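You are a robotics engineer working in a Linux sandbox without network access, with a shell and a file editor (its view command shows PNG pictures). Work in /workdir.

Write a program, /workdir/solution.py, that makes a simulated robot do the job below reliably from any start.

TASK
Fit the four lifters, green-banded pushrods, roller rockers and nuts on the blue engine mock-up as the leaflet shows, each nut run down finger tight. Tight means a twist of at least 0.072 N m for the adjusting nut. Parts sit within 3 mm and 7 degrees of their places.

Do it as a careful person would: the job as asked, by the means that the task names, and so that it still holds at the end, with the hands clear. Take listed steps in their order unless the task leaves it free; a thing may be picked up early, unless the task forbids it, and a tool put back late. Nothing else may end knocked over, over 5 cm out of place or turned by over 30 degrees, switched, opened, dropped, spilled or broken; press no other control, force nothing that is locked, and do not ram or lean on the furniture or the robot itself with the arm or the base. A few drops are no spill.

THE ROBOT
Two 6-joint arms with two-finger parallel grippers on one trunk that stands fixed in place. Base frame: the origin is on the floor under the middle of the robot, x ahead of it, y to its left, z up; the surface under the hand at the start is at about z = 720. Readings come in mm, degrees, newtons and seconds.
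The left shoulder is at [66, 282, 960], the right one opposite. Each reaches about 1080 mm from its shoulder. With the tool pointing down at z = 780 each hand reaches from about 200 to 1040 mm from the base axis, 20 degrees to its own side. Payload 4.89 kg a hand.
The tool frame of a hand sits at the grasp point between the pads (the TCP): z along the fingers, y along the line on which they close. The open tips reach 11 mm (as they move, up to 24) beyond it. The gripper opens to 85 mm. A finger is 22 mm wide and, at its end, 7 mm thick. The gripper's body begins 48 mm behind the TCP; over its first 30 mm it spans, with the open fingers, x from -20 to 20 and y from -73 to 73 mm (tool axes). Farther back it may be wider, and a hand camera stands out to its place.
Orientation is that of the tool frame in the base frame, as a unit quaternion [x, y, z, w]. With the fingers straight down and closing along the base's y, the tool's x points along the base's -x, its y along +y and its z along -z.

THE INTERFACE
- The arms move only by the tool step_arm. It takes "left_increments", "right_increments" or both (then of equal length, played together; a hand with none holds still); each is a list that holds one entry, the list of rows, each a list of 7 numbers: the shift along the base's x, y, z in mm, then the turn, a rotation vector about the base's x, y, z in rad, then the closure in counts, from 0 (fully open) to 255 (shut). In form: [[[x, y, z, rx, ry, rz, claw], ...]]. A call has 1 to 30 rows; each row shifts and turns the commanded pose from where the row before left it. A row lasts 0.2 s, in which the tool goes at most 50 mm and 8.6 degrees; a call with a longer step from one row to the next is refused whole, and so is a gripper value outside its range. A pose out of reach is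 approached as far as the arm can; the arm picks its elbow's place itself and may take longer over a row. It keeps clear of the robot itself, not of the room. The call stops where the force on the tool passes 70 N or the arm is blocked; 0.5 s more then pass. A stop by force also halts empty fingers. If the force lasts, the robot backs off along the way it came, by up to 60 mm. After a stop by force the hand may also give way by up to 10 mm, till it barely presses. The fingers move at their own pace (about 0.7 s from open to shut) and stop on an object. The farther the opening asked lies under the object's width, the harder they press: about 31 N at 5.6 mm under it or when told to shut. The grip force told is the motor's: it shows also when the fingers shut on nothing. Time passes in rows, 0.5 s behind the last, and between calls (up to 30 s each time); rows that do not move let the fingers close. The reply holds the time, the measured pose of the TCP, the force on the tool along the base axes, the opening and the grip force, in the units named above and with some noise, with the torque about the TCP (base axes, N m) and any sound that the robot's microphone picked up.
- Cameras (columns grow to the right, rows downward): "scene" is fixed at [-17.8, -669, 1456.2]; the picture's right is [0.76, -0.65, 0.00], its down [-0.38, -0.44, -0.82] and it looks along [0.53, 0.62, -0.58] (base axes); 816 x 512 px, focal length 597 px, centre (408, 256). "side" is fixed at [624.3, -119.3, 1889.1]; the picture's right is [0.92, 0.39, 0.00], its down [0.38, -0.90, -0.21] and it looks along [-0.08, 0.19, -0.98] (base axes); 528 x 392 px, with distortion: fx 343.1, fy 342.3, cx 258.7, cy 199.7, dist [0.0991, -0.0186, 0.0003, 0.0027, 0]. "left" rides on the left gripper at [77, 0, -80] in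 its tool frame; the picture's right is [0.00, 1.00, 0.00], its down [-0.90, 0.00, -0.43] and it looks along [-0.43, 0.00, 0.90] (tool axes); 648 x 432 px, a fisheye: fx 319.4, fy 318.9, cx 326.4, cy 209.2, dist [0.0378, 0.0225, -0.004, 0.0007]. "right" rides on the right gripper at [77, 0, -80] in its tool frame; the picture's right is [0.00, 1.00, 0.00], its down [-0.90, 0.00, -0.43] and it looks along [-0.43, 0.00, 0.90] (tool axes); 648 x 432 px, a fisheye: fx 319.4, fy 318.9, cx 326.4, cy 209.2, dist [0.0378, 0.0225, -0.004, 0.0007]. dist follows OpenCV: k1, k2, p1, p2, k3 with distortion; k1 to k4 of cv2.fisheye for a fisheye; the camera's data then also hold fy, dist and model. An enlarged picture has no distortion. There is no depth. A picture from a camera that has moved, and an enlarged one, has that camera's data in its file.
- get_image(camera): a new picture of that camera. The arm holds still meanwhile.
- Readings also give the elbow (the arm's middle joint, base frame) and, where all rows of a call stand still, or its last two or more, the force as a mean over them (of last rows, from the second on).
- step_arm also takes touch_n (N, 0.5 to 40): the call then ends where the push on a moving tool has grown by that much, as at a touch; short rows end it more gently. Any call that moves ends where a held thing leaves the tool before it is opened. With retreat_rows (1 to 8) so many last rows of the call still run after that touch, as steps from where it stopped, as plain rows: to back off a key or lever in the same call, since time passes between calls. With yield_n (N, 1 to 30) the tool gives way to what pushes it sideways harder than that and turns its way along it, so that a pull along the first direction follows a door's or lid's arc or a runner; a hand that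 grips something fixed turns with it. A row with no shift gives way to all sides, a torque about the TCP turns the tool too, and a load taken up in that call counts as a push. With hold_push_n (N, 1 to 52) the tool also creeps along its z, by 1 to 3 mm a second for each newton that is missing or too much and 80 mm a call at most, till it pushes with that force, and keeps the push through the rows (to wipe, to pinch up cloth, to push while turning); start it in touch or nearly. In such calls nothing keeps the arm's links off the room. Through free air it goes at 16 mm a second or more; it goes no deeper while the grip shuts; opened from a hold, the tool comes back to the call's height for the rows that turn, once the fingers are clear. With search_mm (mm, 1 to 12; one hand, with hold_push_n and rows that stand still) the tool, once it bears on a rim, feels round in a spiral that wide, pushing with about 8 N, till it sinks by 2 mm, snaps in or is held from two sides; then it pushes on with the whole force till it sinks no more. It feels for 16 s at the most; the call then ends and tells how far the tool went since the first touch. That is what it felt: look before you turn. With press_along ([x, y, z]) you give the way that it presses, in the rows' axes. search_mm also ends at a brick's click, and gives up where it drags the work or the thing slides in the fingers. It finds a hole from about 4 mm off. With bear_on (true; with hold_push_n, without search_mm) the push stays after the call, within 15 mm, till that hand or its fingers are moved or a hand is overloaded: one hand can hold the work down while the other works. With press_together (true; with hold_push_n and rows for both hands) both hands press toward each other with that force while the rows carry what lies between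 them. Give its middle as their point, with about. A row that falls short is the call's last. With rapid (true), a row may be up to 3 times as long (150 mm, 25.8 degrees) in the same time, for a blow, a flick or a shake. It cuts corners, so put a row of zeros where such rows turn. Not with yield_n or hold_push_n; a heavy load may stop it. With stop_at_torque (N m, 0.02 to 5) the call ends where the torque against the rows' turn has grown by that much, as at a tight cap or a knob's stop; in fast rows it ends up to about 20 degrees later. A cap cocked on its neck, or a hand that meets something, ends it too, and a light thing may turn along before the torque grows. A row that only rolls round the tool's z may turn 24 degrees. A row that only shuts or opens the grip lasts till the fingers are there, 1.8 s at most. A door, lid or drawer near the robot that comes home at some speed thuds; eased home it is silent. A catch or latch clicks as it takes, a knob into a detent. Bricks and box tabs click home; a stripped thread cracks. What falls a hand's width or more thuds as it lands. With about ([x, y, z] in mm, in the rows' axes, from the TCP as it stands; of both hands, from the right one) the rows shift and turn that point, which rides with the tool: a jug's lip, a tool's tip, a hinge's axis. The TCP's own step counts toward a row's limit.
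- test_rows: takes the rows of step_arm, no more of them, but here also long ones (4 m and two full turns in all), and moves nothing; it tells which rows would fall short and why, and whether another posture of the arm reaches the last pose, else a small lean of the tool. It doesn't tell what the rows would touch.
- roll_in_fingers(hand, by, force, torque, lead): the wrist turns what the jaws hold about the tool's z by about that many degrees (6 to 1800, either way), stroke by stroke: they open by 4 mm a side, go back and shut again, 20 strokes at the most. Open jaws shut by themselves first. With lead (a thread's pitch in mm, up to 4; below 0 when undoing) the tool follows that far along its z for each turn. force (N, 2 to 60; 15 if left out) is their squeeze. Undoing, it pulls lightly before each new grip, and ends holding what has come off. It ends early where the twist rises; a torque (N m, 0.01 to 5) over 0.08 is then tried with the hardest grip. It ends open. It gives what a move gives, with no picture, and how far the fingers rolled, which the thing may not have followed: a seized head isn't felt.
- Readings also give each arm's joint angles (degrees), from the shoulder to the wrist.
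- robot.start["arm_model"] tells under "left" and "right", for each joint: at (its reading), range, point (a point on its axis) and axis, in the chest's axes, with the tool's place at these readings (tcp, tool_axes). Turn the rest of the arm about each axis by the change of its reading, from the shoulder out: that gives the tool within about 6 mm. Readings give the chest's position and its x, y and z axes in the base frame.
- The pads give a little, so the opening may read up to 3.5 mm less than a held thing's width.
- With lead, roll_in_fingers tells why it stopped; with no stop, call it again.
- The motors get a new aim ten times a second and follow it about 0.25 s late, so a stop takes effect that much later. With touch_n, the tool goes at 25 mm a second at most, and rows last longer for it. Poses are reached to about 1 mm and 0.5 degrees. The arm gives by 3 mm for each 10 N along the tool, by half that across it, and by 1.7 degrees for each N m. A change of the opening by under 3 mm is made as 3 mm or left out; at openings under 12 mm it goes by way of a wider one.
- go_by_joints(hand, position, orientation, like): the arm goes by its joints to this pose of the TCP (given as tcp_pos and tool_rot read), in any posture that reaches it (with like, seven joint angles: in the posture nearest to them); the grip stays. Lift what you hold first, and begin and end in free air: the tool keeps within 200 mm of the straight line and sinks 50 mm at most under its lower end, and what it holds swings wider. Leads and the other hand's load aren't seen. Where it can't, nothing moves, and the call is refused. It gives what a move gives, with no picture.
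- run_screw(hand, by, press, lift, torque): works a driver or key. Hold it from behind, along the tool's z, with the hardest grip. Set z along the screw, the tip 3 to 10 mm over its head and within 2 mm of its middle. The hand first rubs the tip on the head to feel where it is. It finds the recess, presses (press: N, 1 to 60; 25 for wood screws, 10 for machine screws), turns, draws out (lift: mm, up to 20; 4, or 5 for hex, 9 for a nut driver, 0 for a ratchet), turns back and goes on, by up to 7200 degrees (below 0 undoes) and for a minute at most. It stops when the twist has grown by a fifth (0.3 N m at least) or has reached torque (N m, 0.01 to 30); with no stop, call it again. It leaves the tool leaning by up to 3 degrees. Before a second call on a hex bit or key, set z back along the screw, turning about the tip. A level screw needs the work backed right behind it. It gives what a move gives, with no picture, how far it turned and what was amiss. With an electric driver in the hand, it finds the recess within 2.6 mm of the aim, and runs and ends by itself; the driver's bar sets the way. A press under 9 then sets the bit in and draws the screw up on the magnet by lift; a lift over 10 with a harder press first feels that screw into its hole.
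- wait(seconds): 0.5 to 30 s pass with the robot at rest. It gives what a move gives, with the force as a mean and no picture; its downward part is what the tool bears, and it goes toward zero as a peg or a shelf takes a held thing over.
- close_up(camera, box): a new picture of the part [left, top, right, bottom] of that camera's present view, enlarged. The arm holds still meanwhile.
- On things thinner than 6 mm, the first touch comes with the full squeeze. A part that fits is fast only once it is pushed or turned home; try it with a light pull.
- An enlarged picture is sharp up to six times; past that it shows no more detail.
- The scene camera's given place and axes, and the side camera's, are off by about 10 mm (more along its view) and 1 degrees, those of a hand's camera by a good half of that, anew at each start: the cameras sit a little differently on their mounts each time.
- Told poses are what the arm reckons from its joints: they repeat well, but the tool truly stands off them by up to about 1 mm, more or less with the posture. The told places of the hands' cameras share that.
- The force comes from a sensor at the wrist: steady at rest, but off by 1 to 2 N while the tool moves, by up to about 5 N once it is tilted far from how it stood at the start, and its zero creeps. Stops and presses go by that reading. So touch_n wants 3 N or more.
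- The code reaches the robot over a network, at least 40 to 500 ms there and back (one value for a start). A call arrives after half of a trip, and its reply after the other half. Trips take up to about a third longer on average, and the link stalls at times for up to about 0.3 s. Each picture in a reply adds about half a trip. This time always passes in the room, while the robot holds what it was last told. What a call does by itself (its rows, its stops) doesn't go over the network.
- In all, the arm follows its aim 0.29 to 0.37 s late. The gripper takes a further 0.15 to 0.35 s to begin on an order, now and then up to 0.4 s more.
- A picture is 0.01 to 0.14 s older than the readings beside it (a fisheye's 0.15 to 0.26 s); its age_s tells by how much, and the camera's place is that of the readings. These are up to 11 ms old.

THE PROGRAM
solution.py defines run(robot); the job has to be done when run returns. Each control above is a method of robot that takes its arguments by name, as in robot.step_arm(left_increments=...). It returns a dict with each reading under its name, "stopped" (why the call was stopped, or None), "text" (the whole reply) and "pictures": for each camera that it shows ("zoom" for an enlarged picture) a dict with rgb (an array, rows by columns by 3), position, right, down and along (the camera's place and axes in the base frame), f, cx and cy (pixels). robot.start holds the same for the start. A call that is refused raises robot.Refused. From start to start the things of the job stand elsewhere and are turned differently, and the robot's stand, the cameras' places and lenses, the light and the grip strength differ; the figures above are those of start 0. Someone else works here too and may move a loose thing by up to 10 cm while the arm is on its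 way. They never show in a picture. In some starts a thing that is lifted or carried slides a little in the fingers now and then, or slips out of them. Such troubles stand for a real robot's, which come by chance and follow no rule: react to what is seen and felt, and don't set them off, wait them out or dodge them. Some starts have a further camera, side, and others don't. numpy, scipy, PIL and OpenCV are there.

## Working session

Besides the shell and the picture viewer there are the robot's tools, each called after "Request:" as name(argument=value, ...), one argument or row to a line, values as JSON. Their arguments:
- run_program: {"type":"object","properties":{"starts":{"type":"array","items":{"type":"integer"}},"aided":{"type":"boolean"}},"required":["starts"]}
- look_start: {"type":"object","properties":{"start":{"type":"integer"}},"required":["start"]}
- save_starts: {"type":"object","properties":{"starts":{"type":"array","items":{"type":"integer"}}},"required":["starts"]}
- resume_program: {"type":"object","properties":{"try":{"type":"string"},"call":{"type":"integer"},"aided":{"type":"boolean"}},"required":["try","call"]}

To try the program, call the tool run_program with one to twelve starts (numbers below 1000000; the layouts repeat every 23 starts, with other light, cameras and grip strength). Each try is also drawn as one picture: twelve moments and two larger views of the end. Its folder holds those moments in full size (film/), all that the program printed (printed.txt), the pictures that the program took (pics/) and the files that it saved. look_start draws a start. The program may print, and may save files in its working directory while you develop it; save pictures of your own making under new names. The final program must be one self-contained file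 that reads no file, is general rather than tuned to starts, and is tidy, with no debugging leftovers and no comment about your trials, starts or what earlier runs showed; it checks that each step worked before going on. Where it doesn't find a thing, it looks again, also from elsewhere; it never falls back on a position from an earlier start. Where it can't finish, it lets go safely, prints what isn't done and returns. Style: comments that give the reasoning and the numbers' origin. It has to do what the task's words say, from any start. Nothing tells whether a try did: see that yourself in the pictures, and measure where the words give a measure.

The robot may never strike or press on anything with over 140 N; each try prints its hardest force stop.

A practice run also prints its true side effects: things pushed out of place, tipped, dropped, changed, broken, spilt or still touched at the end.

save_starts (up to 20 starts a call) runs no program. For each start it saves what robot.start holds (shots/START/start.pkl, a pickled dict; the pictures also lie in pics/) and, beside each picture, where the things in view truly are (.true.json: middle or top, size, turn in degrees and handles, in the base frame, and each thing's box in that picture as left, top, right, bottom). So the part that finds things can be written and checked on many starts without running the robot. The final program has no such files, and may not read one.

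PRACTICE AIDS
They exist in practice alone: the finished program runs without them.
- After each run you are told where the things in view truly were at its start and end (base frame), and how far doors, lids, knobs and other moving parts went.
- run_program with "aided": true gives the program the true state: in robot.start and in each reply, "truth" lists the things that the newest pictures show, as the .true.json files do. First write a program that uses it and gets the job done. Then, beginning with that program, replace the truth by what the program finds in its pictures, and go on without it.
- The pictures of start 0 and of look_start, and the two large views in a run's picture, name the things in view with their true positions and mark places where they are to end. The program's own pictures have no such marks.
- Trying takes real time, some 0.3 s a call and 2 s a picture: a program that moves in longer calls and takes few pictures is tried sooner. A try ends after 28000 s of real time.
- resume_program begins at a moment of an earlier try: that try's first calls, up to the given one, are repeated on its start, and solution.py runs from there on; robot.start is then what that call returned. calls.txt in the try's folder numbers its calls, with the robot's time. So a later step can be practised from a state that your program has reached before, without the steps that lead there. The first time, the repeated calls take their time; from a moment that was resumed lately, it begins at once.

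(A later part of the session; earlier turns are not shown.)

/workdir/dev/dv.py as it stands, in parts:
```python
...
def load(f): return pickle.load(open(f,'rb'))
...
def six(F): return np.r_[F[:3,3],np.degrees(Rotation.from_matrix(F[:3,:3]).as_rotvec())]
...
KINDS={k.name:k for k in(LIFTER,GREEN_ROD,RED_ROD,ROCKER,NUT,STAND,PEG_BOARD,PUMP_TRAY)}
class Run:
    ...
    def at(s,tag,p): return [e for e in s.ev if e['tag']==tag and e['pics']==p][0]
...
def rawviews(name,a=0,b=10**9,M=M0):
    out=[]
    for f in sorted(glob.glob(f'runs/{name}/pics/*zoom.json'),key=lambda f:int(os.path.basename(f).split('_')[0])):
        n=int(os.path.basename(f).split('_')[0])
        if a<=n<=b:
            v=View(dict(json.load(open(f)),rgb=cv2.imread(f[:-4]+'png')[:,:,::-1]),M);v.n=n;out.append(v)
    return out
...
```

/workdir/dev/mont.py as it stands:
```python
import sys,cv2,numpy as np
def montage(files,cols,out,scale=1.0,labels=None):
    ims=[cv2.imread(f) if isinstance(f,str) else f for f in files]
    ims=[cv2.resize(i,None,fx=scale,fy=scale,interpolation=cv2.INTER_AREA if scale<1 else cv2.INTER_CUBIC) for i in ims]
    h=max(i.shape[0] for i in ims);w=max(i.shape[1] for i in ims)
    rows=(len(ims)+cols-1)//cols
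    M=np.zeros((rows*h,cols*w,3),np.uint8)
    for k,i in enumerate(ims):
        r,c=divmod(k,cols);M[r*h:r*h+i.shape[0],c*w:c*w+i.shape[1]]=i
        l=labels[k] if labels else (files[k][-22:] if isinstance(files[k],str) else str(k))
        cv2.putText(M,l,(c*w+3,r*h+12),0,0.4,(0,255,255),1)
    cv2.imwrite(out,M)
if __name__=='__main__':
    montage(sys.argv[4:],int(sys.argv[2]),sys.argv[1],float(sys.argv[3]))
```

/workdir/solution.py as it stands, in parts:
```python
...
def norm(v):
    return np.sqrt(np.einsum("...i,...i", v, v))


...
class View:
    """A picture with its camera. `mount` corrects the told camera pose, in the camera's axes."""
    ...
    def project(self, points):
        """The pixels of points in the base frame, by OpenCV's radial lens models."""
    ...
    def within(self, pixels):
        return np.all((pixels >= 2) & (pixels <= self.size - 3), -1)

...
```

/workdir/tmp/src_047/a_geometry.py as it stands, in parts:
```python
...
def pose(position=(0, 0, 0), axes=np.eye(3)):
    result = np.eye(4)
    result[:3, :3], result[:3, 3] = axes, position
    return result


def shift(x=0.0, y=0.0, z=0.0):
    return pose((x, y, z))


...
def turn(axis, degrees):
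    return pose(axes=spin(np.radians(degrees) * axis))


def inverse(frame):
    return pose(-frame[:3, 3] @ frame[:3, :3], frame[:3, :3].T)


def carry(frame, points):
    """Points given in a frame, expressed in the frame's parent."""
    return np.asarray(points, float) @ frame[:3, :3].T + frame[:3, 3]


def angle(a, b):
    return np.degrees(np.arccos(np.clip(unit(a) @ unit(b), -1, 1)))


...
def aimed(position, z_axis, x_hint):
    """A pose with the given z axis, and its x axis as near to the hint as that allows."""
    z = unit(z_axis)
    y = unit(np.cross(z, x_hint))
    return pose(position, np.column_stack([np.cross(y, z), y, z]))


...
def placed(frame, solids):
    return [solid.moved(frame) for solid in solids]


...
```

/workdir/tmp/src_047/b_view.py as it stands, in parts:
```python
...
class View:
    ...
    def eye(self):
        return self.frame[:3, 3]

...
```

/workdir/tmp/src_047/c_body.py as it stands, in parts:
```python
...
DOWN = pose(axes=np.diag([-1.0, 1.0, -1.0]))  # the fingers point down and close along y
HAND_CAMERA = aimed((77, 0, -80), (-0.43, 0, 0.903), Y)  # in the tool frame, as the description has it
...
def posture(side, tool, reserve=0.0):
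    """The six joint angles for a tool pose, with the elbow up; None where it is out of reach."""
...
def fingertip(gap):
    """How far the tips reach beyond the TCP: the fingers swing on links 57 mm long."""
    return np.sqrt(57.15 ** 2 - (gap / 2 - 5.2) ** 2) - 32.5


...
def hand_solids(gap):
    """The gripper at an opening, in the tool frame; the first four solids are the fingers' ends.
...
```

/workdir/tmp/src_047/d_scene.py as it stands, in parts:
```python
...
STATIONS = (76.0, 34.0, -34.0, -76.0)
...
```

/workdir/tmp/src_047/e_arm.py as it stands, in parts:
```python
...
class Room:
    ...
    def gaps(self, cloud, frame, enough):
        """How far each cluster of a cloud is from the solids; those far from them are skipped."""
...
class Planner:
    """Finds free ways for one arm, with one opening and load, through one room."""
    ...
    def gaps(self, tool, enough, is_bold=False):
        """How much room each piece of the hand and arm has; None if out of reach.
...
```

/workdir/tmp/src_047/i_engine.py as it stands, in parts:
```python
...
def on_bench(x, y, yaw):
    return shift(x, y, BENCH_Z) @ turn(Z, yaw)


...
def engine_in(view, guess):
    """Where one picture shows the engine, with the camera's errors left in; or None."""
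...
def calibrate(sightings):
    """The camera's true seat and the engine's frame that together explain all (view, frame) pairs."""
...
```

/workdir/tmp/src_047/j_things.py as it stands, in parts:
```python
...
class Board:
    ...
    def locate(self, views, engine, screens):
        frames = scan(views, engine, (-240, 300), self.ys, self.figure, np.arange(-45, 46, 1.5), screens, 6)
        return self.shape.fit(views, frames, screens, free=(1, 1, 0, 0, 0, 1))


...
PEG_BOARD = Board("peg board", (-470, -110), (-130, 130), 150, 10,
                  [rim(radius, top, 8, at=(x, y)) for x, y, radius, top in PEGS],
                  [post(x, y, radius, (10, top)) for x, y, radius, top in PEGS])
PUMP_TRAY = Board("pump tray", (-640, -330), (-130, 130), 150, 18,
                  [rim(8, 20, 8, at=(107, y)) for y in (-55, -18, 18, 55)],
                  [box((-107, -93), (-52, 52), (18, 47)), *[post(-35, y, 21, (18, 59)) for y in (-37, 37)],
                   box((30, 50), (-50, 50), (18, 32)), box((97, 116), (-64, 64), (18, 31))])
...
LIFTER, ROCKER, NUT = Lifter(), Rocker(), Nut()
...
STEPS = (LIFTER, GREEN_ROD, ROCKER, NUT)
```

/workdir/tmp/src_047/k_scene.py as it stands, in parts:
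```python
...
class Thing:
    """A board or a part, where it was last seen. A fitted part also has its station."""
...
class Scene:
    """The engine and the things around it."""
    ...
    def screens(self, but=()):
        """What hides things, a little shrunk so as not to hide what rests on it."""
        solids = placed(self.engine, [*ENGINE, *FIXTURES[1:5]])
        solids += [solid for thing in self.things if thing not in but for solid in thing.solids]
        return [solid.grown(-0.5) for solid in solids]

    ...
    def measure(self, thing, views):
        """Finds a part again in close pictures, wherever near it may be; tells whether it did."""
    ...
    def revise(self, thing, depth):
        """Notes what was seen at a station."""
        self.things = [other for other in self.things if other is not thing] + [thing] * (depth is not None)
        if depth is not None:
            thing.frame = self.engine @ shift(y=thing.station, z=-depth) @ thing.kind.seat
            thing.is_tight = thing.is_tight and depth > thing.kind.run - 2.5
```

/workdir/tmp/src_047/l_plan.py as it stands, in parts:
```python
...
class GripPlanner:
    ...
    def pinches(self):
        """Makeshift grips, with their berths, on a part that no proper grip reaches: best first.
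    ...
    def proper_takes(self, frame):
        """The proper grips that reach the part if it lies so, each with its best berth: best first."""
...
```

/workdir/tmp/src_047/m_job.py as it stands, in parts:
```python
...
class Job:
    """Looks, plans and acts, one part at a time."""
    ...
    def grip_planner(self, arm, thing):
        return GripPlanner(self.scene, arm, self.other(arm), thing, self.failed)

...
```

View /workdir/runs/047_start708/film.png

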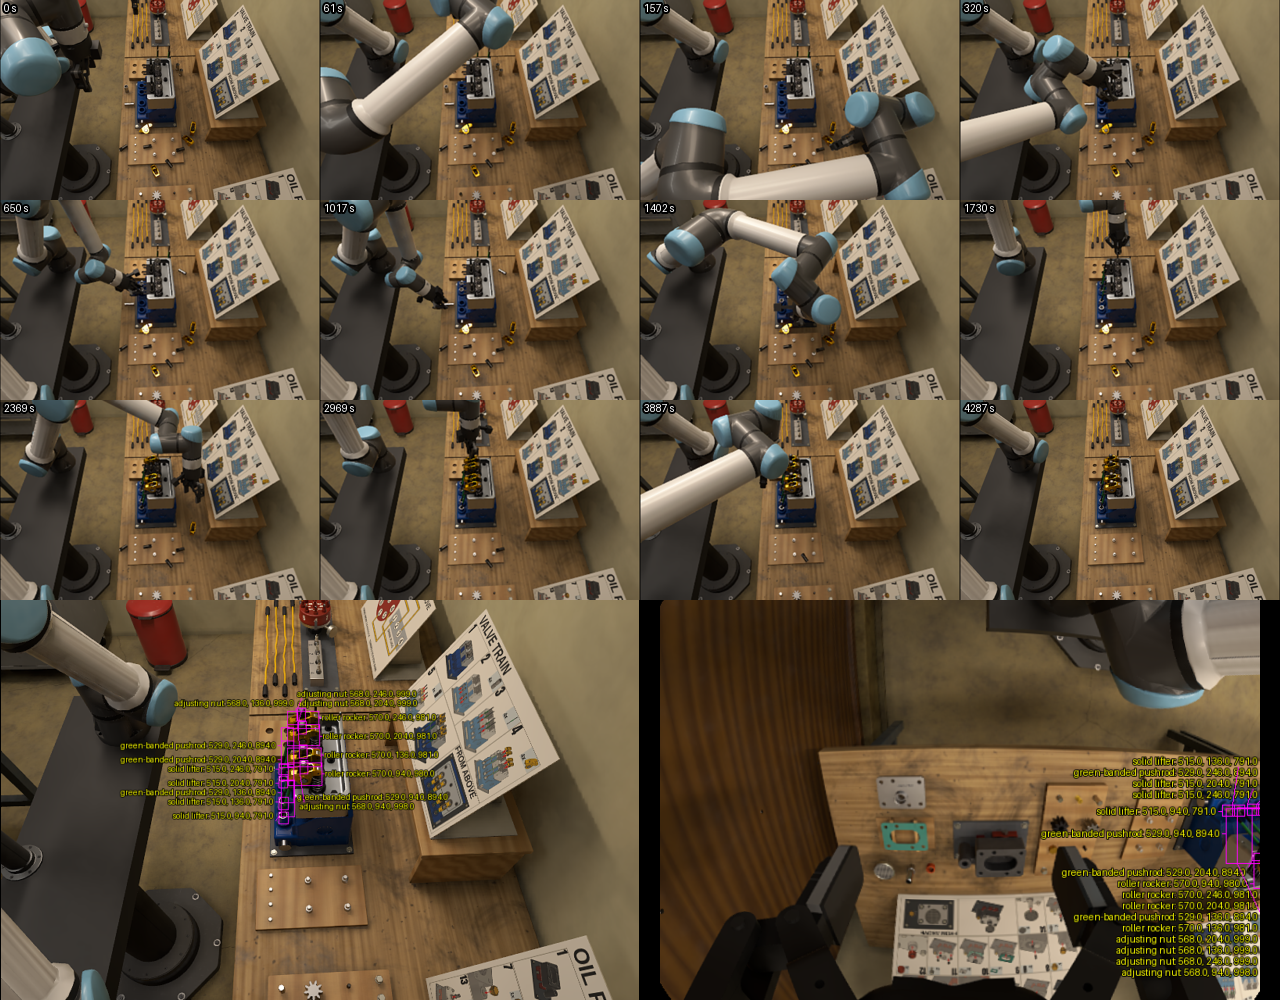

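Request:
run_program(
  starts=[920,921,922,923,924,925,926,929],
  aided=false,
)

```text
start 920: the program ran to its end; ended at 3639 s after 1103 calls; force stops 0; side effects: none; picture: runs/048_start920/film.png
truly, at the start (base frame, mm): solid lifter middle [396.0, 212.0, 731.0], turned -102.0 degrees; green-banded pushrod middle [620.0, 316.0, 809.0], turned -93.0 degrees; roller rocker middle [611.0, -148.0, 741.0], turned 92.0 degrees; solid lifter middle [362.0, 354.0, 745.0], turned 62.0 degrees; green-banded pushrod middle [615.0, 220.0, 809.0], turned -93.0 degrees; roller rocker middle [480.0, -376.0, 739.0], turned 15.0 degrees; solid lifter middle [586.0, 353.0, 745.0], turned 37.0 degrees; green-banded pushrod middle [685.0, 313.0, 809.0], turned -93.0 degrees; roller rocker middle [706.0, -55.0, 739.0], turned 163.0 degrees; solid lifter middle [439.0, 310.0, 745.0], turned -71.0 degrees; green-banded pushrod middle [682.0, 265.0, 809.0], turned -93.0 degrees; roller rocker middle [713.0, -161.0, 739.0], turned 137.0 degrees; adjusting nut middle [382.0, -144.0, 728.0], turned -13.0 degrees; adjusting nut middle [697.0, -304.0, 728.0], turned -57.0 degrees; adjusting nut middle [416.0, -310.0, 740.0], turned -107.0 degrees; adjusting nut middle [650.0, -342.0, 728.0], turned -44.0 degrees
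truly, at the end (base frame, mm): solid lifter middle [465.0, -56.0, 791.0], turned 57.0 degrees; green-banded pushrod middle [479.0, -14.0, 894.0], turned -88.0 degrees; roller rocker middle [520.0, 96.0, 981.0], turned 179.0 degrees; solid lifter middle [465.0, 96.0, 791.0], turned 1.0 degrees; green-banded pushrod middle [479.0, 96.0, 894.0], turned 179.0 degrees; roller rocker middle [520.0, 54.0, 981.0], turned 179.0 degrees; solid lifter middle [465.0, -14.0, 791.0], turned 157.0 degrees; green-banded pushrod middle [480.0, 54.0, 894.0], turned -105.0 degrees; roller rocker middle [520.0, -56.0, 981.0], turned 179.0 degrees; solid lifter middle [465.0, 54.0, 791.0], turned -72.0 degrees; green-banded pushrod middle [479.0, -56.0, 894.0], turned -104.0 degrees; roller rocker middle [520.0, -14.0, 981.0], turned 179.0 degrees; adjusting nut middle [518.0, -56.0, 999.0], turned -172.0 degrees; adjusting nut middle [518.0, 96.0, 999.0], turned 52.0 degrees; adjusting nut middle [518.0, 54.0, 999.0], turned 68.0 degrees; adjusting nut middle [518.0, -14.0, 999.0], turned 49.0 degrees
Trying again, as a nut is no longer where it was seen.
All sixteen parts are fitted, and the nuts are tight.

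start 921: the program ran to its end; ended at 3379 s after 951 calls; force stops 0; side effects: none; picture: runs/048_start921/film.png
truly, at the start (base frame, mm): solid lifter middle [460.0, -84.0, 745.0], turned -133.0 degrees; green-banded pushrod middle [620.0, 73.0, 809.0], turned -90.0 degrees; roller rocker middle [525.0, -453.0, 751.0], turned 164.0 degrees; solid lifter middle [736.0, -72.0, 745.0], turned -3.0 degrees; green-banded pushrod middle [619.0, -23.0, 809.0], turned -90.0 degrees; roller rocker middle [482.0, -614.0, 739.0], turned 147.0 degrees; solid lifter middle [730.0, 73.0, 745.0], turned -99.0 degrees; green-banded pushrod middle [685.0, 72.0, 809.0], turned -90.0 degrees; roller rocker middle [755.0, -203.0, 739.0], turned 134.0 degrees; solid lifter middle [755.0, 116.0, 745.0], turned -57.0 degrees; green-banded pushrod middle [685.0, 25.0, 809.0], turned -90.0 degrees; roller rocker middle [558.0, -628.0, 739.0], turned 11.0 degrees; adjusting nut middle [464.0, -187.0, 733.0], turned -120.0 degrees; adjusting nut middle [774.0, -353.0, 728.0], turned -29.0 degrees; adjusting nut middle [735.0, -374.0, 728.0], turned -35.0 degrees; adjusting nut middle [453.0, -227.0, 728.0], turned -2.0 degrees
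truly, at the end (base frame, mm): solid lifter middle [515.0, -154.0, 791.0], turned -59.0 degrees; green-banded pushrod middle [530.0, -196.0, 894.0], turned -103.0 degrees; roller rocker middle [570.0, -196.0, 981.0], turned 177.0 degrees; solid lifter middle [515.0, -306.0, 791.0], turned -50.0 degrees; green-banded pushrod middle [529.0, -306.0, 894.0], turned -107.0 degrees; roller rocker middle [570.0, -154.0, 981.0], turned 179.0 degrees; solid lifter middle [515.0, -264.0, 791.0], turned 22.0 degrees; green-banded pushrod middle [529.0, -154.0, 894.0], turned -107.0 degrees; roller rocker middle [570.0, -306.0, 981.0], turned 179.0 degrees; solid lifter middle [515.0, -196.0, 791.0], turned 34.0 degrees; green-banded pushrod middle [529.0, -264.0, 894.0], turned -92.0 degrees; roller rocker middle [570.0, -264.0, 981.0], turned 179.0 degrees; adjusting nut middle [568.0, -264.0, 999.0], turned -140.0 degrees; adjusting nut middle [568.0, -196.0, 999.0], turned 101.0 degrees; adjusting nut middle [568.0, -154.0, 999.0], turned 100.0 degrees; adjusting nut middle [568.0, -306.0, 999.0], turned 81.0 degrees
All sixteen parts are fitted, and the nuts are tight.

start 922: the program ran to its end; ended at 3683 s after 1058 calls; force stops 0; side effects: none; picture: runs/048_start922/film.png
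truly, at the start (base frame, mm): solid lifter middle [379.0, 148.0, 731.0], turned -94.0 degrees; green-banded pushrod middle [562.0, 324.0, 809.0], turned -90.0 degrees; roller rocker middle [416.0, -145.0, 741.0], turned 76.0 degrees; solid lifter middle [672.0, 214.0, 745.0], turned -145.0 degrees; green-banded pushrod middle [562.0, 228.0, 809.0], turned -90.0 degrees; roller rocker middle [597.0, -297.0, 751.0], turned 175.0 degrees; solid lifter middle [663.0, 272.0, 745.0], turned -156.0 degrees; green-banded pushrod middle [627.0, 324.0, 809.0], turned -90.0 degrees; roller rocker middle [701.0, 22.0, 739.0], turned 133.0 degrees; solid lifter middle [362.0, 312.0, 745.0], turned 13.0 degrees; green-banded pushrod middle [627.0, 276.0, 809.0], turned -90.0 degrees; roller rocker middle [369.0, -79.0, 739.0], turned 28.0 degrees; adjusting nut middle [702.0, -249.0, 728.0], turned -110.0 degrees; adjusting nut middle [609.0, -120.0, 736.0], turned -112.0 degrees; adjusting nut middle [618.0, -343.0, 728.0], turned -54.0 degrees; adjusting nut middle [632.0, -147.0, 728.0], turned -105.0 degrees
truly, at the end (base frame, mm): solid lifter middle [465.0, -14.0, 791.0], turned 81.0 degrees; green-banded pushrod middle [479.0, -14.0, 894.0], turned -105.0 degrees; roller rocker middle [520.0, 54.0, 980.0], turned -180.0 degrees; solid lifter middle [465.0, -56.0, 791.0], turned 79.0 degrees; green-banded pushrod middle [479.0, 96.0, 894.0], turned -103.0 degrees; roller rocker middle [520.0, -14.0, 980.0], turned -180.0 degrees; solid lifter middle [465.0, 54.0, 791.0], turned 8.0 degrees; green-banded pushrod middle [479.0, 54.0, 894.0], turned -104.0 degrees; roller rocker middle [520.0, -56.0, 981.0], turned 179.0 degrees; solid lifter middle [465.0, 96.0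, 791.0], turned 150.0 degrees; green-banded pushrod middle [479.0, -56.0, 894.0], turned -106.0 degrees; roller rocker middle [520.0, 96.0, 981.0], turned 180.0 degrees; adjusting nut middle [518.0, 96.0, 999.0], turned 53.0 degrees; adjusting nut middle [518.0, -56.0, 999.0], turned -179.0 degrees; adjusting nut middle [518.0, 54.0, 999.0], turned 39.0 degrees; adjusting nut middle [518.0, -14.0, 999.0], turned 173.0 degrees
All sixteen parts are fitted, and the nuts are tight.

start 923: the program ran to its end; ended at 6091 s after 1893 calls; force stops 0; side effects: none; picture: runs/048_start923/film.png
truly, at the start (base frame, mm): solid lifter middle [724.0, 256.0, 745.0], turned -28.0 degrees; green-banded pushrod middle [612.0, 374.0, 809.0], turned -90.0 degrees; roller rocker middle [731.0, -68.0, 739.0], turned -30.0 degrees; solid lifter middle [424.0, 390.0, 745.0], turned 90.0 degrees; green-banded pushrod middle [612.0, 278.0, 809.0], turned -90.0 degrees; roller rocker middle [495.0, -346.0, 738.0], turned -70.0 degrees; solid lifter middle [462.0, 233.0, 745.0], turned 102.0 degrees; green-banded pushrod middle [677.0, 374.0, 809.0], turned -90.0 degrees; roller rocker middle [748.0, 27.0, 739.0], turned 34.0 degrees; solid lifter middle [543.0, 408.0, 745.0], turned -138.0 degrees; green-banded pushrod middle [677.0, 326.0, 809.0], turned -90.0 degrees; roller rocker middle [783.0, -132.0, 739.0], turned -158.0 degrees; adjusting nut middle [597.0, -97.0, 732.0], turned 112.0 degrees; adjusting nut middle [413.0, -128.0, 728.0], turned 76.0 degrees; adjusting nut middle [640.0, -110.0, 740.0], turned -61.0 degrees; adjusting nut middle [486.0, -117.0, 740.0], turned -106.0 degrees
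truly, at the end (base frame, mm): solid lifter middle [515.0, -6.0, 791.0], turned -100.0 degrees; green-banded pushrod middle [529.0, 36.0, 894.0], turned -88.0 degrees; roller rocker middle [570.0, 36.0, 981.0], turned 179.0 degrees; solid lifter middle [515.0, 36.0, 791.0], turned 45.0 degrees; green-banded pushrod middle [529.0, 104.0, 894.0], turned -103.0 degrees; roller rocker middle [570.0, 146.0, 981.0], turned 178.0 degrees; solid lifter middle [515.0, 104.0, 791.0], turned 89.0 degrees; green-banded pushrod middle [530.0, 146.0, 894.0], turned -120.0 degrees; roller rocker middle [570.0, 104.0, 981.0], turned 179.0 degrees; solid lifter middle [515.0, 146.0, 791.0], turned -49.0 degrees; green-banded pushrod middle [529.0, -6.0, 894.0], turned -105.0 degrees; roller rocker middle [570.0, -6.0, 981.0], turned -179.0 degrees; adjusting nut middle [568.0, -6.0, 999.0], turned 43.0 degrees; adjusting nut middle [568.0, 36.0, 999.0], turned 4.0 degrees; adjusting nut middle [568.0, 104.0, 999.0], turned 99.0 degrees; adjusting nut middle [568.0, 146.0, 999.0], turned -23.0 degrees
Trying again, as the left arm stopped on its way: stopped in row 28 (left hand): the held thing left the tool; the commanded pose is now the measured one.
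Trying again, as the left arm stopped on its way: stopped in row 16 (left hand): the held thing left the tool; the commanded pose is now the measured one.
Trying again, as the left hand stopped in a narrow place: stopped in row 12 (left hand): the held thing left the tool; the commanded pose is now the measured one.
Trying again, as the right hand stopped in a narrow place: stopped in row 12 (right hand): the held thing left the tool; the commanded pose is now the measured one.
Trying again, as the right arm stopped on its way: stopped in row 10 (right hand): the held thing left the tool; the commanded pose is now the measured one.
Trying again, as a rocker is no longer where it was seen.
Trying again, as the right hand stopped in a narrow place: stopped in row 10 (right hand): the held thing left the tool; the commanded pose is now the measured one.
Trying again, as the fingers shut to 0.0 mm, which is not on the nut.
Trying again, as the right hand stopped in a narrow place: stopped in row 12 (right hand): the held thing left the tool; the commanded pose is now the measured one.
All sixteen parts are fitted, and the nuts are tight.

start 924: the program ran to its end; ended at 3510 s after 1038 calls; force stops 0; side effects: none; picture: runs/048_start924/film.png
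truly, at the start (base frame, mm): solid lifter middle [516.0, 367.0, 745.0], turned -30.0 degrees; green-banded pushrod middle [596.0, 309.0, 809.0], turned -95.0 degrees; roller rocker middle [561.0, -366.0, 739.0], turned 167.0 degrees; solid lifter middle [716.0, 296.0, 745.0], turned -128.0 degrees; green-banded pushrod middle [588.0, 213.0, 809.0], turned -95.0 degrees; roller rocker middle [584.0, -250.0, 751.0], turned 173.0 degrees; solid lifter middle [370.0, 290.0, 745.0], turned -40.0 degrees; green-banded pushrod middle [661.0, 303.0, 809.0], turned -95.0 degrees; roller rocker middle [395.0, -115.0, 739.0], turned -73.0 degrees; solid lifter middle [377.0, 348.0, 745.0], turned -22.0 degrees; green-banded pushrod middle [657.0, 256.0, 809.0], turned -95.0 degrees; roller rocker middle [726.0, -289.0, 733.0], turned 41.0 degrees; adjusting nut middle [415.0, -49.0, 733.0], turned -96.0 degrees; adjusting nut middle [369.0, -225.0, 728.0], turned -124.0 degrees; adjusting nut middle [525.0, -299.0, 740.0], turned -143.0 degrees; adjusting nut middle [643.0, -352.0, 728.0], turned 87.0 degrees
truly, at the end (base frame, mm): solid lifter middle [465.0, 96.0, 791.0], turned 46.0 degrees; green-banded pushrod middle [479.0, 54.0, 894.0], turned -91.0 degrees; roller rocker middle [520.0, -14.0, 981.0], turned 178.0 degrees; solid lifter middle [465.0, -14.0, 791.0], turned 12.0 degrees; green-banded pushrod middle [479.0, -56.0, 894.0], turned -89.0 degrees; roller rocker middle [520.0, 96.0, 981.0], turned -180.0 degrees; solid lifter middle [465.0, 54.0, 791.0], turned -87.0 degrees; green-banded pushrod middle [479.0, 96.0, 894.0], turned -103.0 degrees; roller rocker middle [520.0, -56.0, 981.0], turned -180.0 degrees; solid lifter middle [465.0, -56.0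, 791.0], turned 123.0 degrees; green-banded pushrod middle [480.0, -14.0, 894.0], turned -90.0 degrees; roller rocker middle [520.0, 54.0, 981.0], turned 180.0 degrees; adjusting nut middle [518.0, 54.0, 999.0], turned 69.0 degrees; adjusting nut middle [518.0, -14.0, 999.0], turned 42.0 degrees; adjusting nut middle [518.0, -56.0, 999.0], turned 39.0 degrees; adjusting nut middle [518.0, 96.0, 999.0], turned 48.0 degrees
Trying again, as the right hand stopped in a narrow place: stopped in row 7 (right hand): the held thing left the tool; the commanded pose is now the measured one.
The robot warns: left hand out of reach, approached as far as the arm can.
The robot warns: left hand out of reach, approached as far as the arm can.
Trying again, as the left arm had to back off.
All sixteen parts are fitted, and the nuts are tight.

start 925: the program ran to its end; ended at 3244 s after 950 calls; force stops 0; side effects: none; picture: runs/048_start925/film.png
truly, at the start (base frame, mm): solid lifter middle [447.0, -171.0, 745.0], turned -108.0 degrees; green-banded pushrod middle [608.0, 183.0, 809.0], turned -91.0 degrees; roller rocker middle [743.0, -314.0, 739.0], turned 46.0 degrees; solid lifter middle [575.0, 36.0, 745.0], turned -150.0 degrees; green-banded pushrod middle [606.0, 86.0, 809.0], turned -91.0 degrees; roller rocker middle [519.0, -355.0, 751.0], turned -81.0 degrees; solid lifter middle [726.0, 139.0, 745.0], turned 109.0 degrees; green-banded pushrod middle [673.0, 181.0, 809.0], turned -91.0 degrees; roller rocker middle [528.0, -293.0, 740.0], turned -16.0 degrees; solid lifter middle [458.0, 8.0, 745.0], turned -71.0 degrees; green-banded pushrod middle [672.0, 133.0, 809.0], turned -91.0 degrees; roller rocker middle [516.0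, -517.0, 733.0], turned -180.0 degrees; adjusting nut middle [449.0, -239.0, 728.0], turned 52.0 degrees; adjusting nut middle [729.0, -205.0, 728.0], turned 171.0 degrees; adjusting nut middle [756.0, -386.0, 728.0], turned 157.0 degrees; adjusting nut middle [419.0, -465.0, 728.0], turned -146.0 degrees
truly, at the end (base frame, mm): solid lifter middle [515.0, -96.0, 791.0], turned -48.0 degrees; green-banded pushrod middle [529.0, -206.0, 894.0], turned -165.0 degrees; roller rocker middle [570.0, -96.0, 981.0], turned 179.0 degrees; solid lifter middle [515.0, -206.0, 791.0], turned -165.0 degrees; green-banded pushrod middle [529.0, -164.0, 894.0], turned -104.0 degrees; roller rocker middle [570.0, -54.0, 981.0], turned 179.0 degrees; solid lifter middle [515.0, -164.0, 791.0], turned -134.0 degrees; green-banded pushrod middle [529.0, -96.0, 894.0], turned -105.0 degrees; roller rocker middle [570.0, -206.0, 981.0], turned 179.0 degrees; solid lifter middle [515.0, -54.0, 791.0], turned -3.0 degrees; green-banded pushrod middle [529.0, -54.0, 894.0], turned -104.0 degrees; roller rocker middle [570.0, -164.0, 981.0], turned -179.0 degrees; adjusting nut middle [568.0, -206.0, 999.0], turned 151.0 degrees; adjusting nut middle [568.0, -164.0, 999.0], turned 39.0 degrees; adjusting nut middle [568.0, -96.0, 999.0], turned 48.0 degrees; adjusting nut middle [568.0, -54.0, 999.0], turned -29.0 degrees
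All sixteen parts are fitted, and the nuts are tight.

start 926: the program ran to its end; ended at 3252 s after 1054 calls; force stops 0; side effects: none; picture: runs/048_start926/film.png
truly, at the start (base frame, mm): solid lifter middle [769.0, 2.0, 745.0], turned 142.0 degrees; green-banded pushrod middle [612.0, 74.0, 809.0], turned -90.0 degrees; roller rocker middle [415.0, -356.0, 739.0], turned 74.0 degrees; solid lifter middle [729.0, -93.0, 745.0], turned 80.0 degrees; green-banded pushrod middle [612.0, -22.0, 809.0], turned -90.0 degrees; roller rocker middle [541.0, -482.0, 751.0], turned -6.0 degrees; solid lifter middle [598.0, -72.0, 745.0], turned -44.0 degrees; green-banded pushrod middle [677.0, 74.0, 809.0], turned -90.0 degrees; roller rocker middle [493.0, -390.0, 739.0], turned 141.0 degrees; solid lifter middle [424.0, 74.0, 745.0], turned -149.0 degrees; green-banded pushrod middle [677.0, 27.0, 809.0], turned -90.0 degrees; roller rocker middle [732.0, -593.0, 739.0], turned -173.0 degrees; adjusting nut middle [561.0, -583.0, 728.0], turned -37.0 degrees; adjusting nut middle [707.0, -379.0, 728.0], turned -22.0 degrees; adjusting nut middle [489.0, -597.0, 728.0], turned -35.0 degrees; adjusting nut middle [735.0, -492.0, 728.0], turned 109.0 degrees
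truly, at the end (base frame, mm): solid lifter middle [515.0, -154.0, 791.0], turned -143.0 degrees; green-banded pushrod middle [529.0, -264.0, 894.0], turned -104.0 degrees; roller rocker middle [570.0, -264.0, 981.0], turned 180.0 degrees; solid lifter middle [515.0, -306.0, 791.0], turned 141.0 degrees; green-banded pushrod middle [529.0, -306.0, 894.0], turned -104.0 degrees; roller rocker middle [570.0, -196.0, 981.0], turned 179.0 degrees; solid lifter middle [515.0, -264.0, 791.0], turned -45.0 degrees; green-banded pushrod middle [529.0, -154.0, 894.0], turned -103.0 degrees; roller rocker middle [570.0, -306.0, 981.0], turned 179.0 degrees; solid lifter middle [515.0, -196.0, 791.0], turned -135.0 degrees; green-banded pushrod middle [529.0, -196.0, 894.0], turned -90.0 degrees; roller rocker middle [570.0, -154.0, 981.0], turned -180.0 degrees; adjusting nut middle [568.0, -196.0, 999.0], turned 63.0 degrees; adjusting nut middle [568.0, -306.0, 999.0], turned -175.0 degrees; adjusting nut middle [568.0, -154.0, 999.0], turned 85.0 degrees; adjusting nut middle [568.0, -264.0, 999.0], turned 22.0 degrees
Trying again, as a rocker is no longer where it was seen.
All sixteen parts are fitted, and the nuts are tight.

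start 929: the program ran to its end; ended at 4750 s after 1496 calls; force stops 0; side effects: none; picture: runs/048_start929/film.png
truly, at the start (base frame, mm): solid lifter middle [659.0, 203.0, 750.0], turned 178.0 degrees; green-banded pushrod middle [519.0, 249.0, 809.0], turned -46.0 degrees; roller rocker middle [850.0, 173.0, 737.0], turned -63.0 degrees; solid lifter middle [647.0, -100.0, 731.0], turned -41.0 degrees; green-banded pushrod middle [586.0, 181.0, 809.0], turned -46.0 degrees; roller rocker middle [878.0, -214.0, 751.0], turned -46.0 degrees; solid lifter middle [617.0, 351.0, 745.0], turned 62.0 degrees; green-banded pushrod middle [566.0, 295.0, 809.0], turned -46.0 degrees; roller rocker middle [866.0, -47.0, 741.0], turned 136.0 degrees; solid lifter middle [693.0, 325.0, 745.0], turned 121.0 degrees; green-banded pushrod middle [599.0, 261.0, 809.0], turned -46.0 degrees; roller rocker middle [947.0, 13.0, 739.0], turned -86.0 degrees; adjusting nut middle [664.0, -132.0, 728.0], turned -71.0 degrees; adjusting nut middle [885.0, -126.0, 740.0], turned -169.0 degrees; adjusting nut middle [1027.0, -55.0, 728.0], turned -7.0 degrees; adjusting nut middle [757.0, -131.0, 736.0], turned 11.0 degrees
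truly, at the end (base frame, mm): solid lifter middle [722.0, -64.0, 791.0], turned 87.0 degrees; green-banded pushrod middle [625.0, 53.0, 894.0], turned -44.0 degrees; roller rocker middle [683.0, 52.0, 981.0], turned -135.0 degrees; solid lifter middle [692.0, -35.0, 791.0], turned 48.0 degrees; green-banded pushrod middle [733.0, -54.0, 894.0], turned -31.0 degrees; roller rocker middle [653.0, 82.0, 981.0], turned -136.0 degrees; solid lifter middle [644.0, 13.0, 791.0], turned 168.0 degrees; green-banded pushrod middle [654.0, 24.0, 894.0], turned -58.0 degrees; roller rocker middle [731.0, 4.0, 981.0], turned -137.0 degrees; solid lifter middle [614.0, 43.0, 791.0], turned 164.0 degrees; green-banded pushrod middle [703.0, -25.0, 894.0], turned -61.0 degrees; roller rocker middle [761.0, -25.0, 981.0], turned -135.0 degrees; adjusting nut middle [652.0, 80.0, 999.0], turned 97.0 degrees; adjusting nut middle [681.0, 51.0, 999.0], turned 87.0 degrees; adjusting nut middle [1079.0, -63.0, 728.0], turned 0.0 degrees; adjusting nut middle [730.0, 3.0, 999.0], turned 162.0 degrees
Trying again, as a nut is no longer where it was seen.
Giving up, as it makes no more headway. Not done: 1 nut(s)
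```

```bash
cd /workdir && cmp solution.py keep/solution_047.py && echo same; ls runs/048_start929/pics | wc -l; cat > tmp/y2.py <<'EOF'
exec(open('dev/dv.py').read())
name='048_start929'
calls={int(c[0]):float(c[1]) for c in (l.split() for l in open(f'runs/{name}/calls.txt')) if c[0].isdigit()}
P=np.array([1053,-59,728.])
for f in sorted(glob.glob(f'runs/{name}/pics/*zoom.json'),key=lambda f:int(os.path.basename(f).split('_')[0])):
    n=int(os.path.basename(f).split('_')[0]);d=json.load(open(f))
    im=cv2.imread(f[:-4]+'png');v=View(dict(d,rgb=im[:,:,::-1]))
    if v.within(v.project(P)) and (P-v.eye)@v.frame[:3,2]>50 and norm(P-v.eye)<650: print(n,round(calls[n]),round(norm(P-v.eye)),end=' | ')
EOF
OMP_NUM_THREADS=1 python -W ignore tmp/y2.py
```

```text
same
988
90 250 510 | 94 261 458 | 99 277 460 | 101 282 460 | 104 287 529 | 141 414 583 | 156 452 644 | 186 557 558 | 201 594 612 | 363 1084 556 | 365 1088 573 | 443 1277 584 | 458 1320 644 | 480 1364 548 | 493 1392 545 | 495 1396 599 | 524 1477 528 | 539 1523 527 | 543 1532 573 | 558 1569 396 | 560 1575 396 | 638 1835 496 | 641 1844 606 | 647 1854 431 | 777 2245 612 | 791 2286 387 | 795 2292 362 | 812 2351 252 | 820 2371 387 | 826 2382 488 | 828 2390 474 | 829 2397 474 | 845 2429 252 | 847 2432 252 | 894 2566 506 | 907 2761 581 | 911 2784 552 | 923 2818 534 | 986 3150 330 | 988 3153 331 | 1046 3483 644 | 1048 3492 646 | 1088 3630 622 | 1107 3685 645 | 1111 3694 585 | 1118 3707 216 | 1121 3707 226 | 1124 3712 232 | 1125 3713 232 | 1132 3728 394 | 1134 3736 397 | 1136 3739 402 | 1138 3743 488 | 1140 3743 313 | 1141 3750 313 | 1150 3755 217 | 1153 3759 228 | 1155 3781 233 | 1158 3788 227 | 1162 3794 223 | 1163 3796 224 | 1166 3816 232 | 1169 3826 138 | 1176 3839 624 | 1210 3890 509 | 1213 3894 458 | 1218 3939 461 | 1220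 3943 461 | 1223 3947 529 | 1225 3950 208 | 1229 3967 214 | 1232 3985 199 | 1233 3992 199 | 1238 4006 625 | 1240 4008 631 | 1270 4115 509 | 1273 4120 458 | 1279 4153 460 | 1281 4156 460 | 1284 4164 529 | 1290 4178 378 | 1292 4184 463 | 1294 4189 460 | 1296 4193 463 | 1298 4197 379 | 1299 4198 379 | 1306 4206 215 | 1308 4211 200 | 1310 4212 204 | 1312 4212 208 | 1314 4216 211 | 1315 4216 211 | 1321 4236 379 | 1323 4240 462 | 1325 4247 459 | 1327 4247 463 | 1329 4248 379 | 1330 4251 379 | 1338 4278 215 | 1340 4280 200 | 1342 4284 203 | 1344 4286 207 | 1346 4290 211 | 1347 4293 211 | 1353 4313 379 | 1355 4327 462 | 1357 4330 459 | 1359 4334 462 | 1361 4338 379 | 1362 4341 379 | 1364 4347 594 | 1396 4455 510 | 1399 4474 458 | 1404 4496 461 | 1406 4500 461 | 1409 4508 528 | 1411 4511 208 | 1415 4529 213 | 1418 4540 199 | 1420 4546 198 | 1422 4550 206 | 1423 4555 206 | 1430 4564 378 | 1432 4564 462 | 1434 4569 458 | 1436 4569 463 | 1438 4570 378 | 1439 4574 378 | 1446 4593 215 | 1448 4597 201 | 1450 4598 203 | 1452 4605 208 | 1454 4605 211 | 1455 4606 211 | 1461 4613 378 | 1463 4614 462 | 1465 4641 459 | 1467 4655 463 | 1469 4658 378 | 1470 4662 378 | 1477 4676 215 | 1479 4688 200 | 1481 4698 203 | 1483 4712 207 | 1485 4717 211 | 1486 4721 211 | 1491 4729 624 | 1494 4735 631 | Traceback (most recent call last):
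  File "/workdir/tmp/y2.py", line 8, in <module>
    if v.within(v.project(P)) and (P-v.eye)@v.frame[:3,2]>50 and norm(P-v.eye)<650: print(n,round(calls[n]),round(norm(P-v.eye)),end=' | ')
                                                                                                  ~~~~~^^^
KeyError: 1524
```

View /workdir/runs/048_start929/film.png

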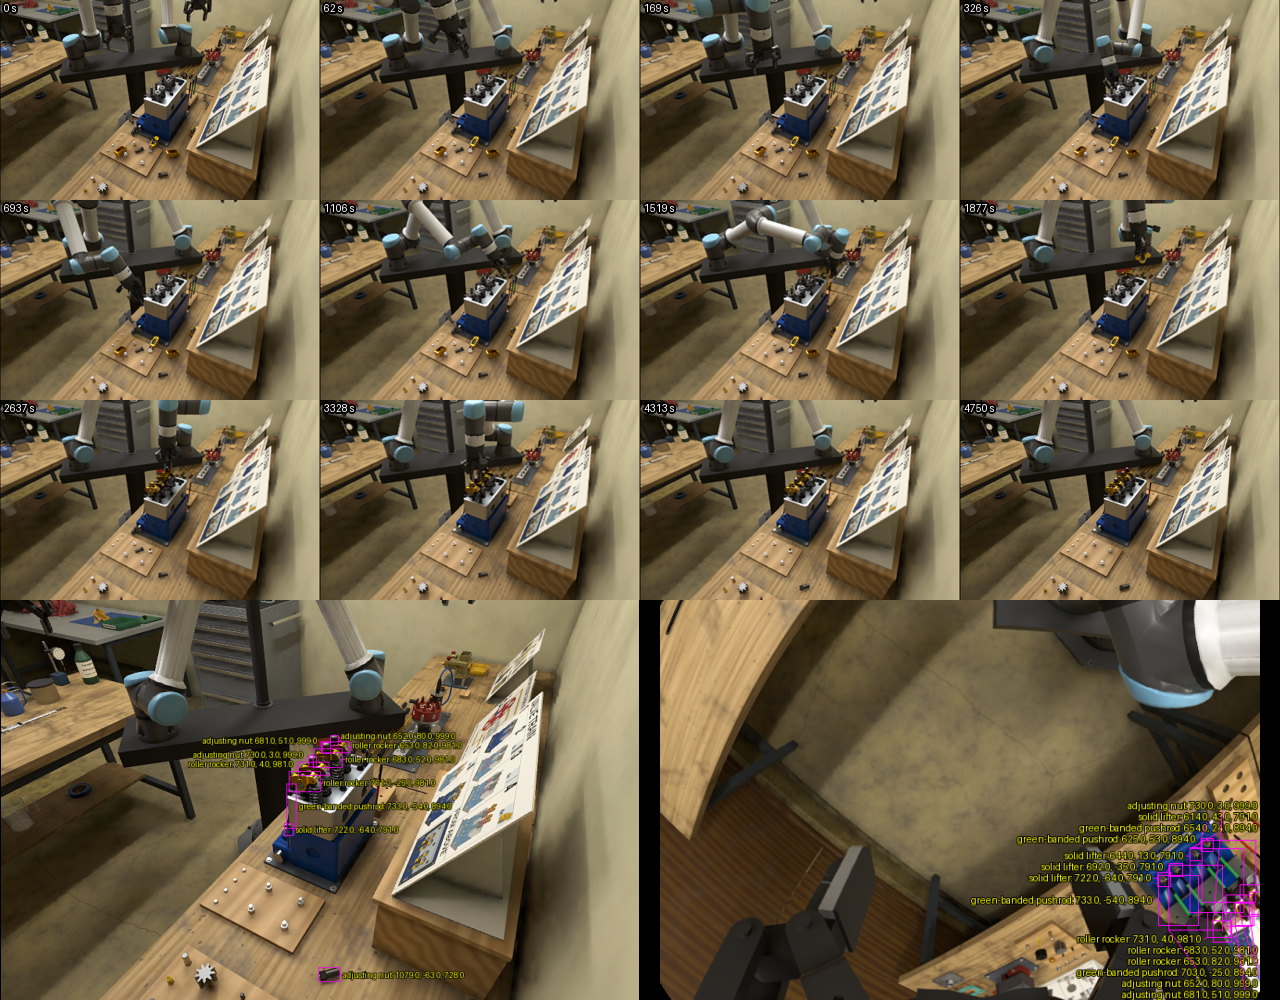

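```bash
cd /workdir && cat tmp/x5.py; python -W ignore tmp/x5.py 048_start929 1150 1170; cat > tmp/y3.py <<'EOF'
exec(open('dev/dv.py').read())
E=on_bench(705.5,27,45)
sc=Scene(E)
for k in STEPS[:3]:
    for y in STATIONS: sc.revise(sc.at(k,y),0)
for y in STATIONS[:3]: sc.revise(sc.at(NUT,y),7)
print(carry(inverse(E),(1079,-63,728)))
for P in ((1027,-55,728),(1079,-63,728)):
  for side in ('left','right'):
    best={}
    for lean in range(0,86,5):
      for az in range(-60,90,10):
        for way in (0,180):
          for slant in (-20,-10,0,10,20):
            tool=pose(P)@turn(Z,az)@turn(Y,-lean)@turn(X,slant)@turn(Z,way)@DOWN@shift(z=5-fingertip(18))
            q=posture(side,tool,-13.9)
            if q is not None and q[2]>best.get(lean,(0,))[0]: best[lean]=(round(q[2]),az,slant)
    print(P,side,best)
EOF
OMP_NUM_THREADS=1 python -W ignore tmp/y3.py
```

```text
exec(open('dev/dv.py').read())
name=sys.argv[1];a,b=map(int,sys.argv[2:4])
fs=[f for f in sorted(glob.glob(f'runs/{name}/pics/*zoom.png'),key=lambda f:int(os.path.basename(f).split('_')[0])) if a<=int(os.path.basename(f).split('_')[0])<=b]
montage(fs,6,'tmp/x5.png',0.42)
[ 200.46 -327.74    8.  ]
(1027, -55, 728) left {45: (7, 0, -20), 50: (12, 0, -20), 55: (14, -50, 20), 60: (13, -30, 0), 65: (8, -30, 0)}
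(1027, -55, 728) right {20: (10, 70, -20), 25: (21, -20, 20), 30: (28, -10, 20), 35: (33, -10, 20), 40: (36, -10, 20), 45: (38, 50, -20), 50: (40, 0, 20), 55: (40, 10, 10), 60: (40, 10, 10), 65: (38, 20, 0), 70: (35, 30, -10), 75: (31, 10, 10), 80: (24, 10, 10), 85: (11, 20, 0)}
(1079, -63, 728) left {}
(1079, -63, 728) right {50: (9, 50, -20), 55: (11, 10, 10), 60: (10, 10, 10)}
```

View /workdir/tmp/x5.png

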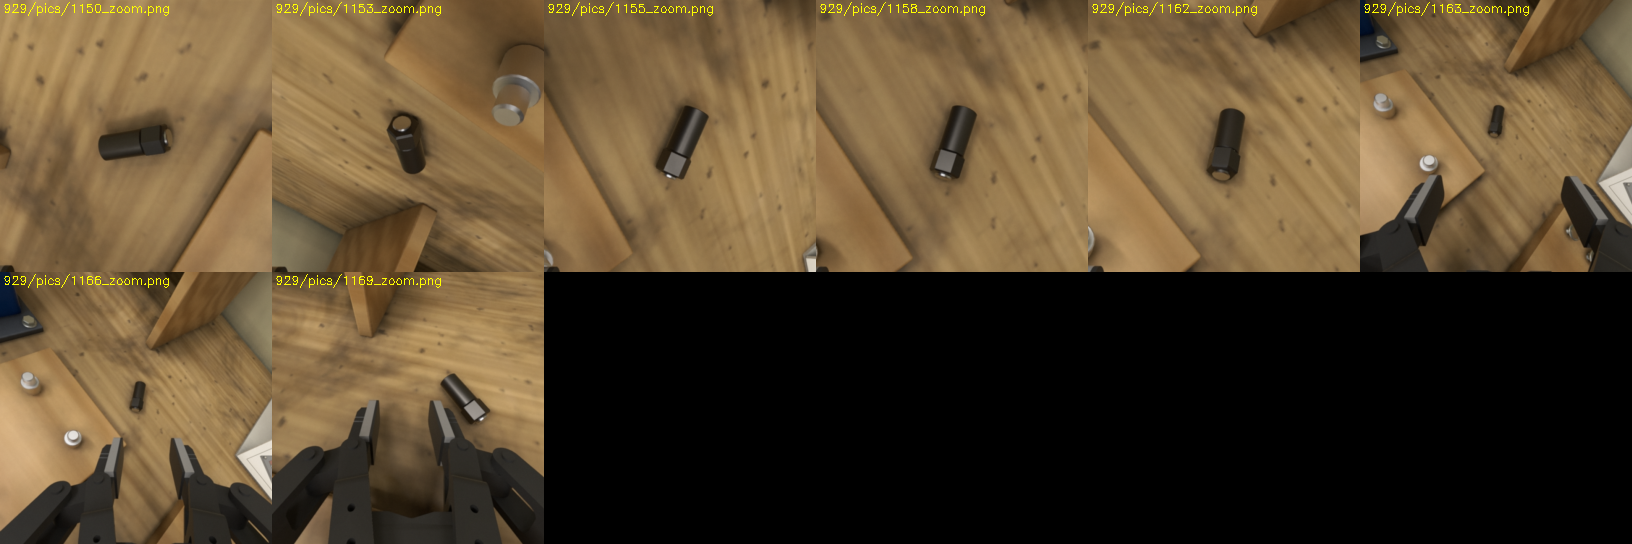

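```bash
cd /workdir && cat > tmp/y4.py <<'EOF'
exec(open('dev/dv.py').read())
name='048_start929';f='tmp/sc929.pkl'
def fing(V):
    for v in V: v.fingers=placed(v.told@inverse(HAND_CAMERA),hand_solids(85)[:10])
    return V
if not os.path.exists(f):
    E=on_bench(705.5,27,45);V=fing(rawviews(name,0,60,np.eye(4)));print([(v.n,v.eye.round().tolist()) for v in V[:14]])
    C=[]
    for g in (V[:6],V[6:12]):
        S=[(v,engine_in(v,E)) for v in g];C.append(calibrate([s for s in S if s[1] is not None]))
    print([six(c[1]) for c in C])
    sc=Scene(C[1][1]);W=fing(rawviews(name,1195,1224,C[1][0]));T=[]
    for b in (PEG_BOARD,PUMP_TRAY):
        F,s=b.locate(W,sc.engine,sc.screens());T.append((b.name,F));print(b.name,s,six(inverse(sc.engine)@F))
    t=Thing(NUT,shift(1079,-63,728)@turn(Y,-90));sc.things.append(t)
    print(sc.measure(t,fing(rawviews(name,1306,1314,C[1][0]))),t.score,t.frame)
    pickle.dump((C,T+[('nut',t.frame)]),open(f,'wb'))
C,T=load(f);E=C[1][1];sc=Scene(E)
for k in STEPS[:3]:
    for y in STATIONS: sc.revise(sc.at(k,y),0)
for y in STATIONS[:3]: sc.revise(sc.at(NUT,y),7)
sc.things+=[Thing(KINDS[k],F) for k,F in T];t=sc.things[-1]
r=Run.__new__(Run);r.start=load('shots/0/start.pkl');j=Job(r);j.scene=sc
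for a in j.arms: a.engine=E
a=j.arms[1];gp=j.grip_planner(a,t)
if __name__=='__main__':
    F=aimed(t.frame[:3,3],t.frame[:3,2],Z);o=[]
    for way in NUT.turns:
        for g in NUT.grips:
            tool=F@way@g.tool;q=posture('right',tool,-13.9)
            if q is not None and tool[2,2]<-.3:
                pl=Planner('right',gp.room,23);gs=pl.gaps(tool,12)
                o.append((round(q[2]),round(angle(tool[:3,2],-Z)),round(tool[2,1],2),None if gs is None else (round(gs.min(),1),int(gs.argmin()),len(gs))))
    print(len(o),sorted(o,key=lambda x:-(x[3][0] if x[3] else -99))[:14])
    print(len(gp.proper_takes(t.frame)),[(round(p[1].cost,1)) for p in gp.pinches()])
EOF
OMP_NUM_THREADS=1 python -W ignore tmp/y4.py 2>&1 | sed 's/np.float64//g'
```

```text
[(6, [655.0, -74.0, 1217.0]), (8, [538.0, 72.0, 1210.0]), (11, [714.0, 75.0, 1259.0]), (14, [690.0, 2.0, 1259.0]), (16, [718.0, -101.0, 1236.0]), (19, [758.0, 168.0, 1239.0]), (26, [557.0, -124.0, 1160.0]), (29, [756.0, -151.0, 1210.0]), (31, [743.0, -30.0, 1255.0]), (34, [648.0, -4.0, 1256.0]), (36, [571.0, 31.0, 1237.0]), (39, [769.0, 65.0, 1262.0]), (48, [564.0, 49.0, 1073.0]), (54, [664.0, -194.0, 1036.0])]
[array([704.68,  26.29, 720.07,   0.  ,   0.  ,  45.16]), array([705.71,  27.05, 719.2 ,   0.  ,   0.  ,  44.89])]
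peg board 0.763826570680911 [ -16.22 -252.5     0.      0.     -0.      0.58]
pump tray 0.7912720089420688 [  42.61 -495.07    0.     -0.     -0.     -0.01]
True 0.9182370435959546 [[   0.     -1.     -0.01 1079.  ]
 [   0.01    0.01   -1.    -63.1 ]
 [   1.      0.      0.01  727.25]
 [   0.      0.      0.      1.  ]]
34 [(14, 63, (-0.87), ((-37.4), 24, 29)), (14, 63, (0.87), ((-37.4), 24, 29)), (16, 63, (-0.87), ((-37.8), 24, 29)), (16, 63, (0.87), ((-37.8), 24, 29)), (17, 63, (-0.87), ((-38.0), 24, 29)), (17, 63, (0.87), ((-38.0), 24, 29)), (16, 61, (-0.87), ((-40.9), 24, 29)), (16, 61, (0.87), ((-40.9), 24, 29)), (15, 61, (-0.87), ((-42.1), 24, 29)), (15, 61, (0.87), ((-42.1), 24, 29)), (6, 50, (-0.71), None), (10, 50, (-0.71), None), (11, 50, (-0.71), None), (13, 50, (-0.71), None)]
0 []
```

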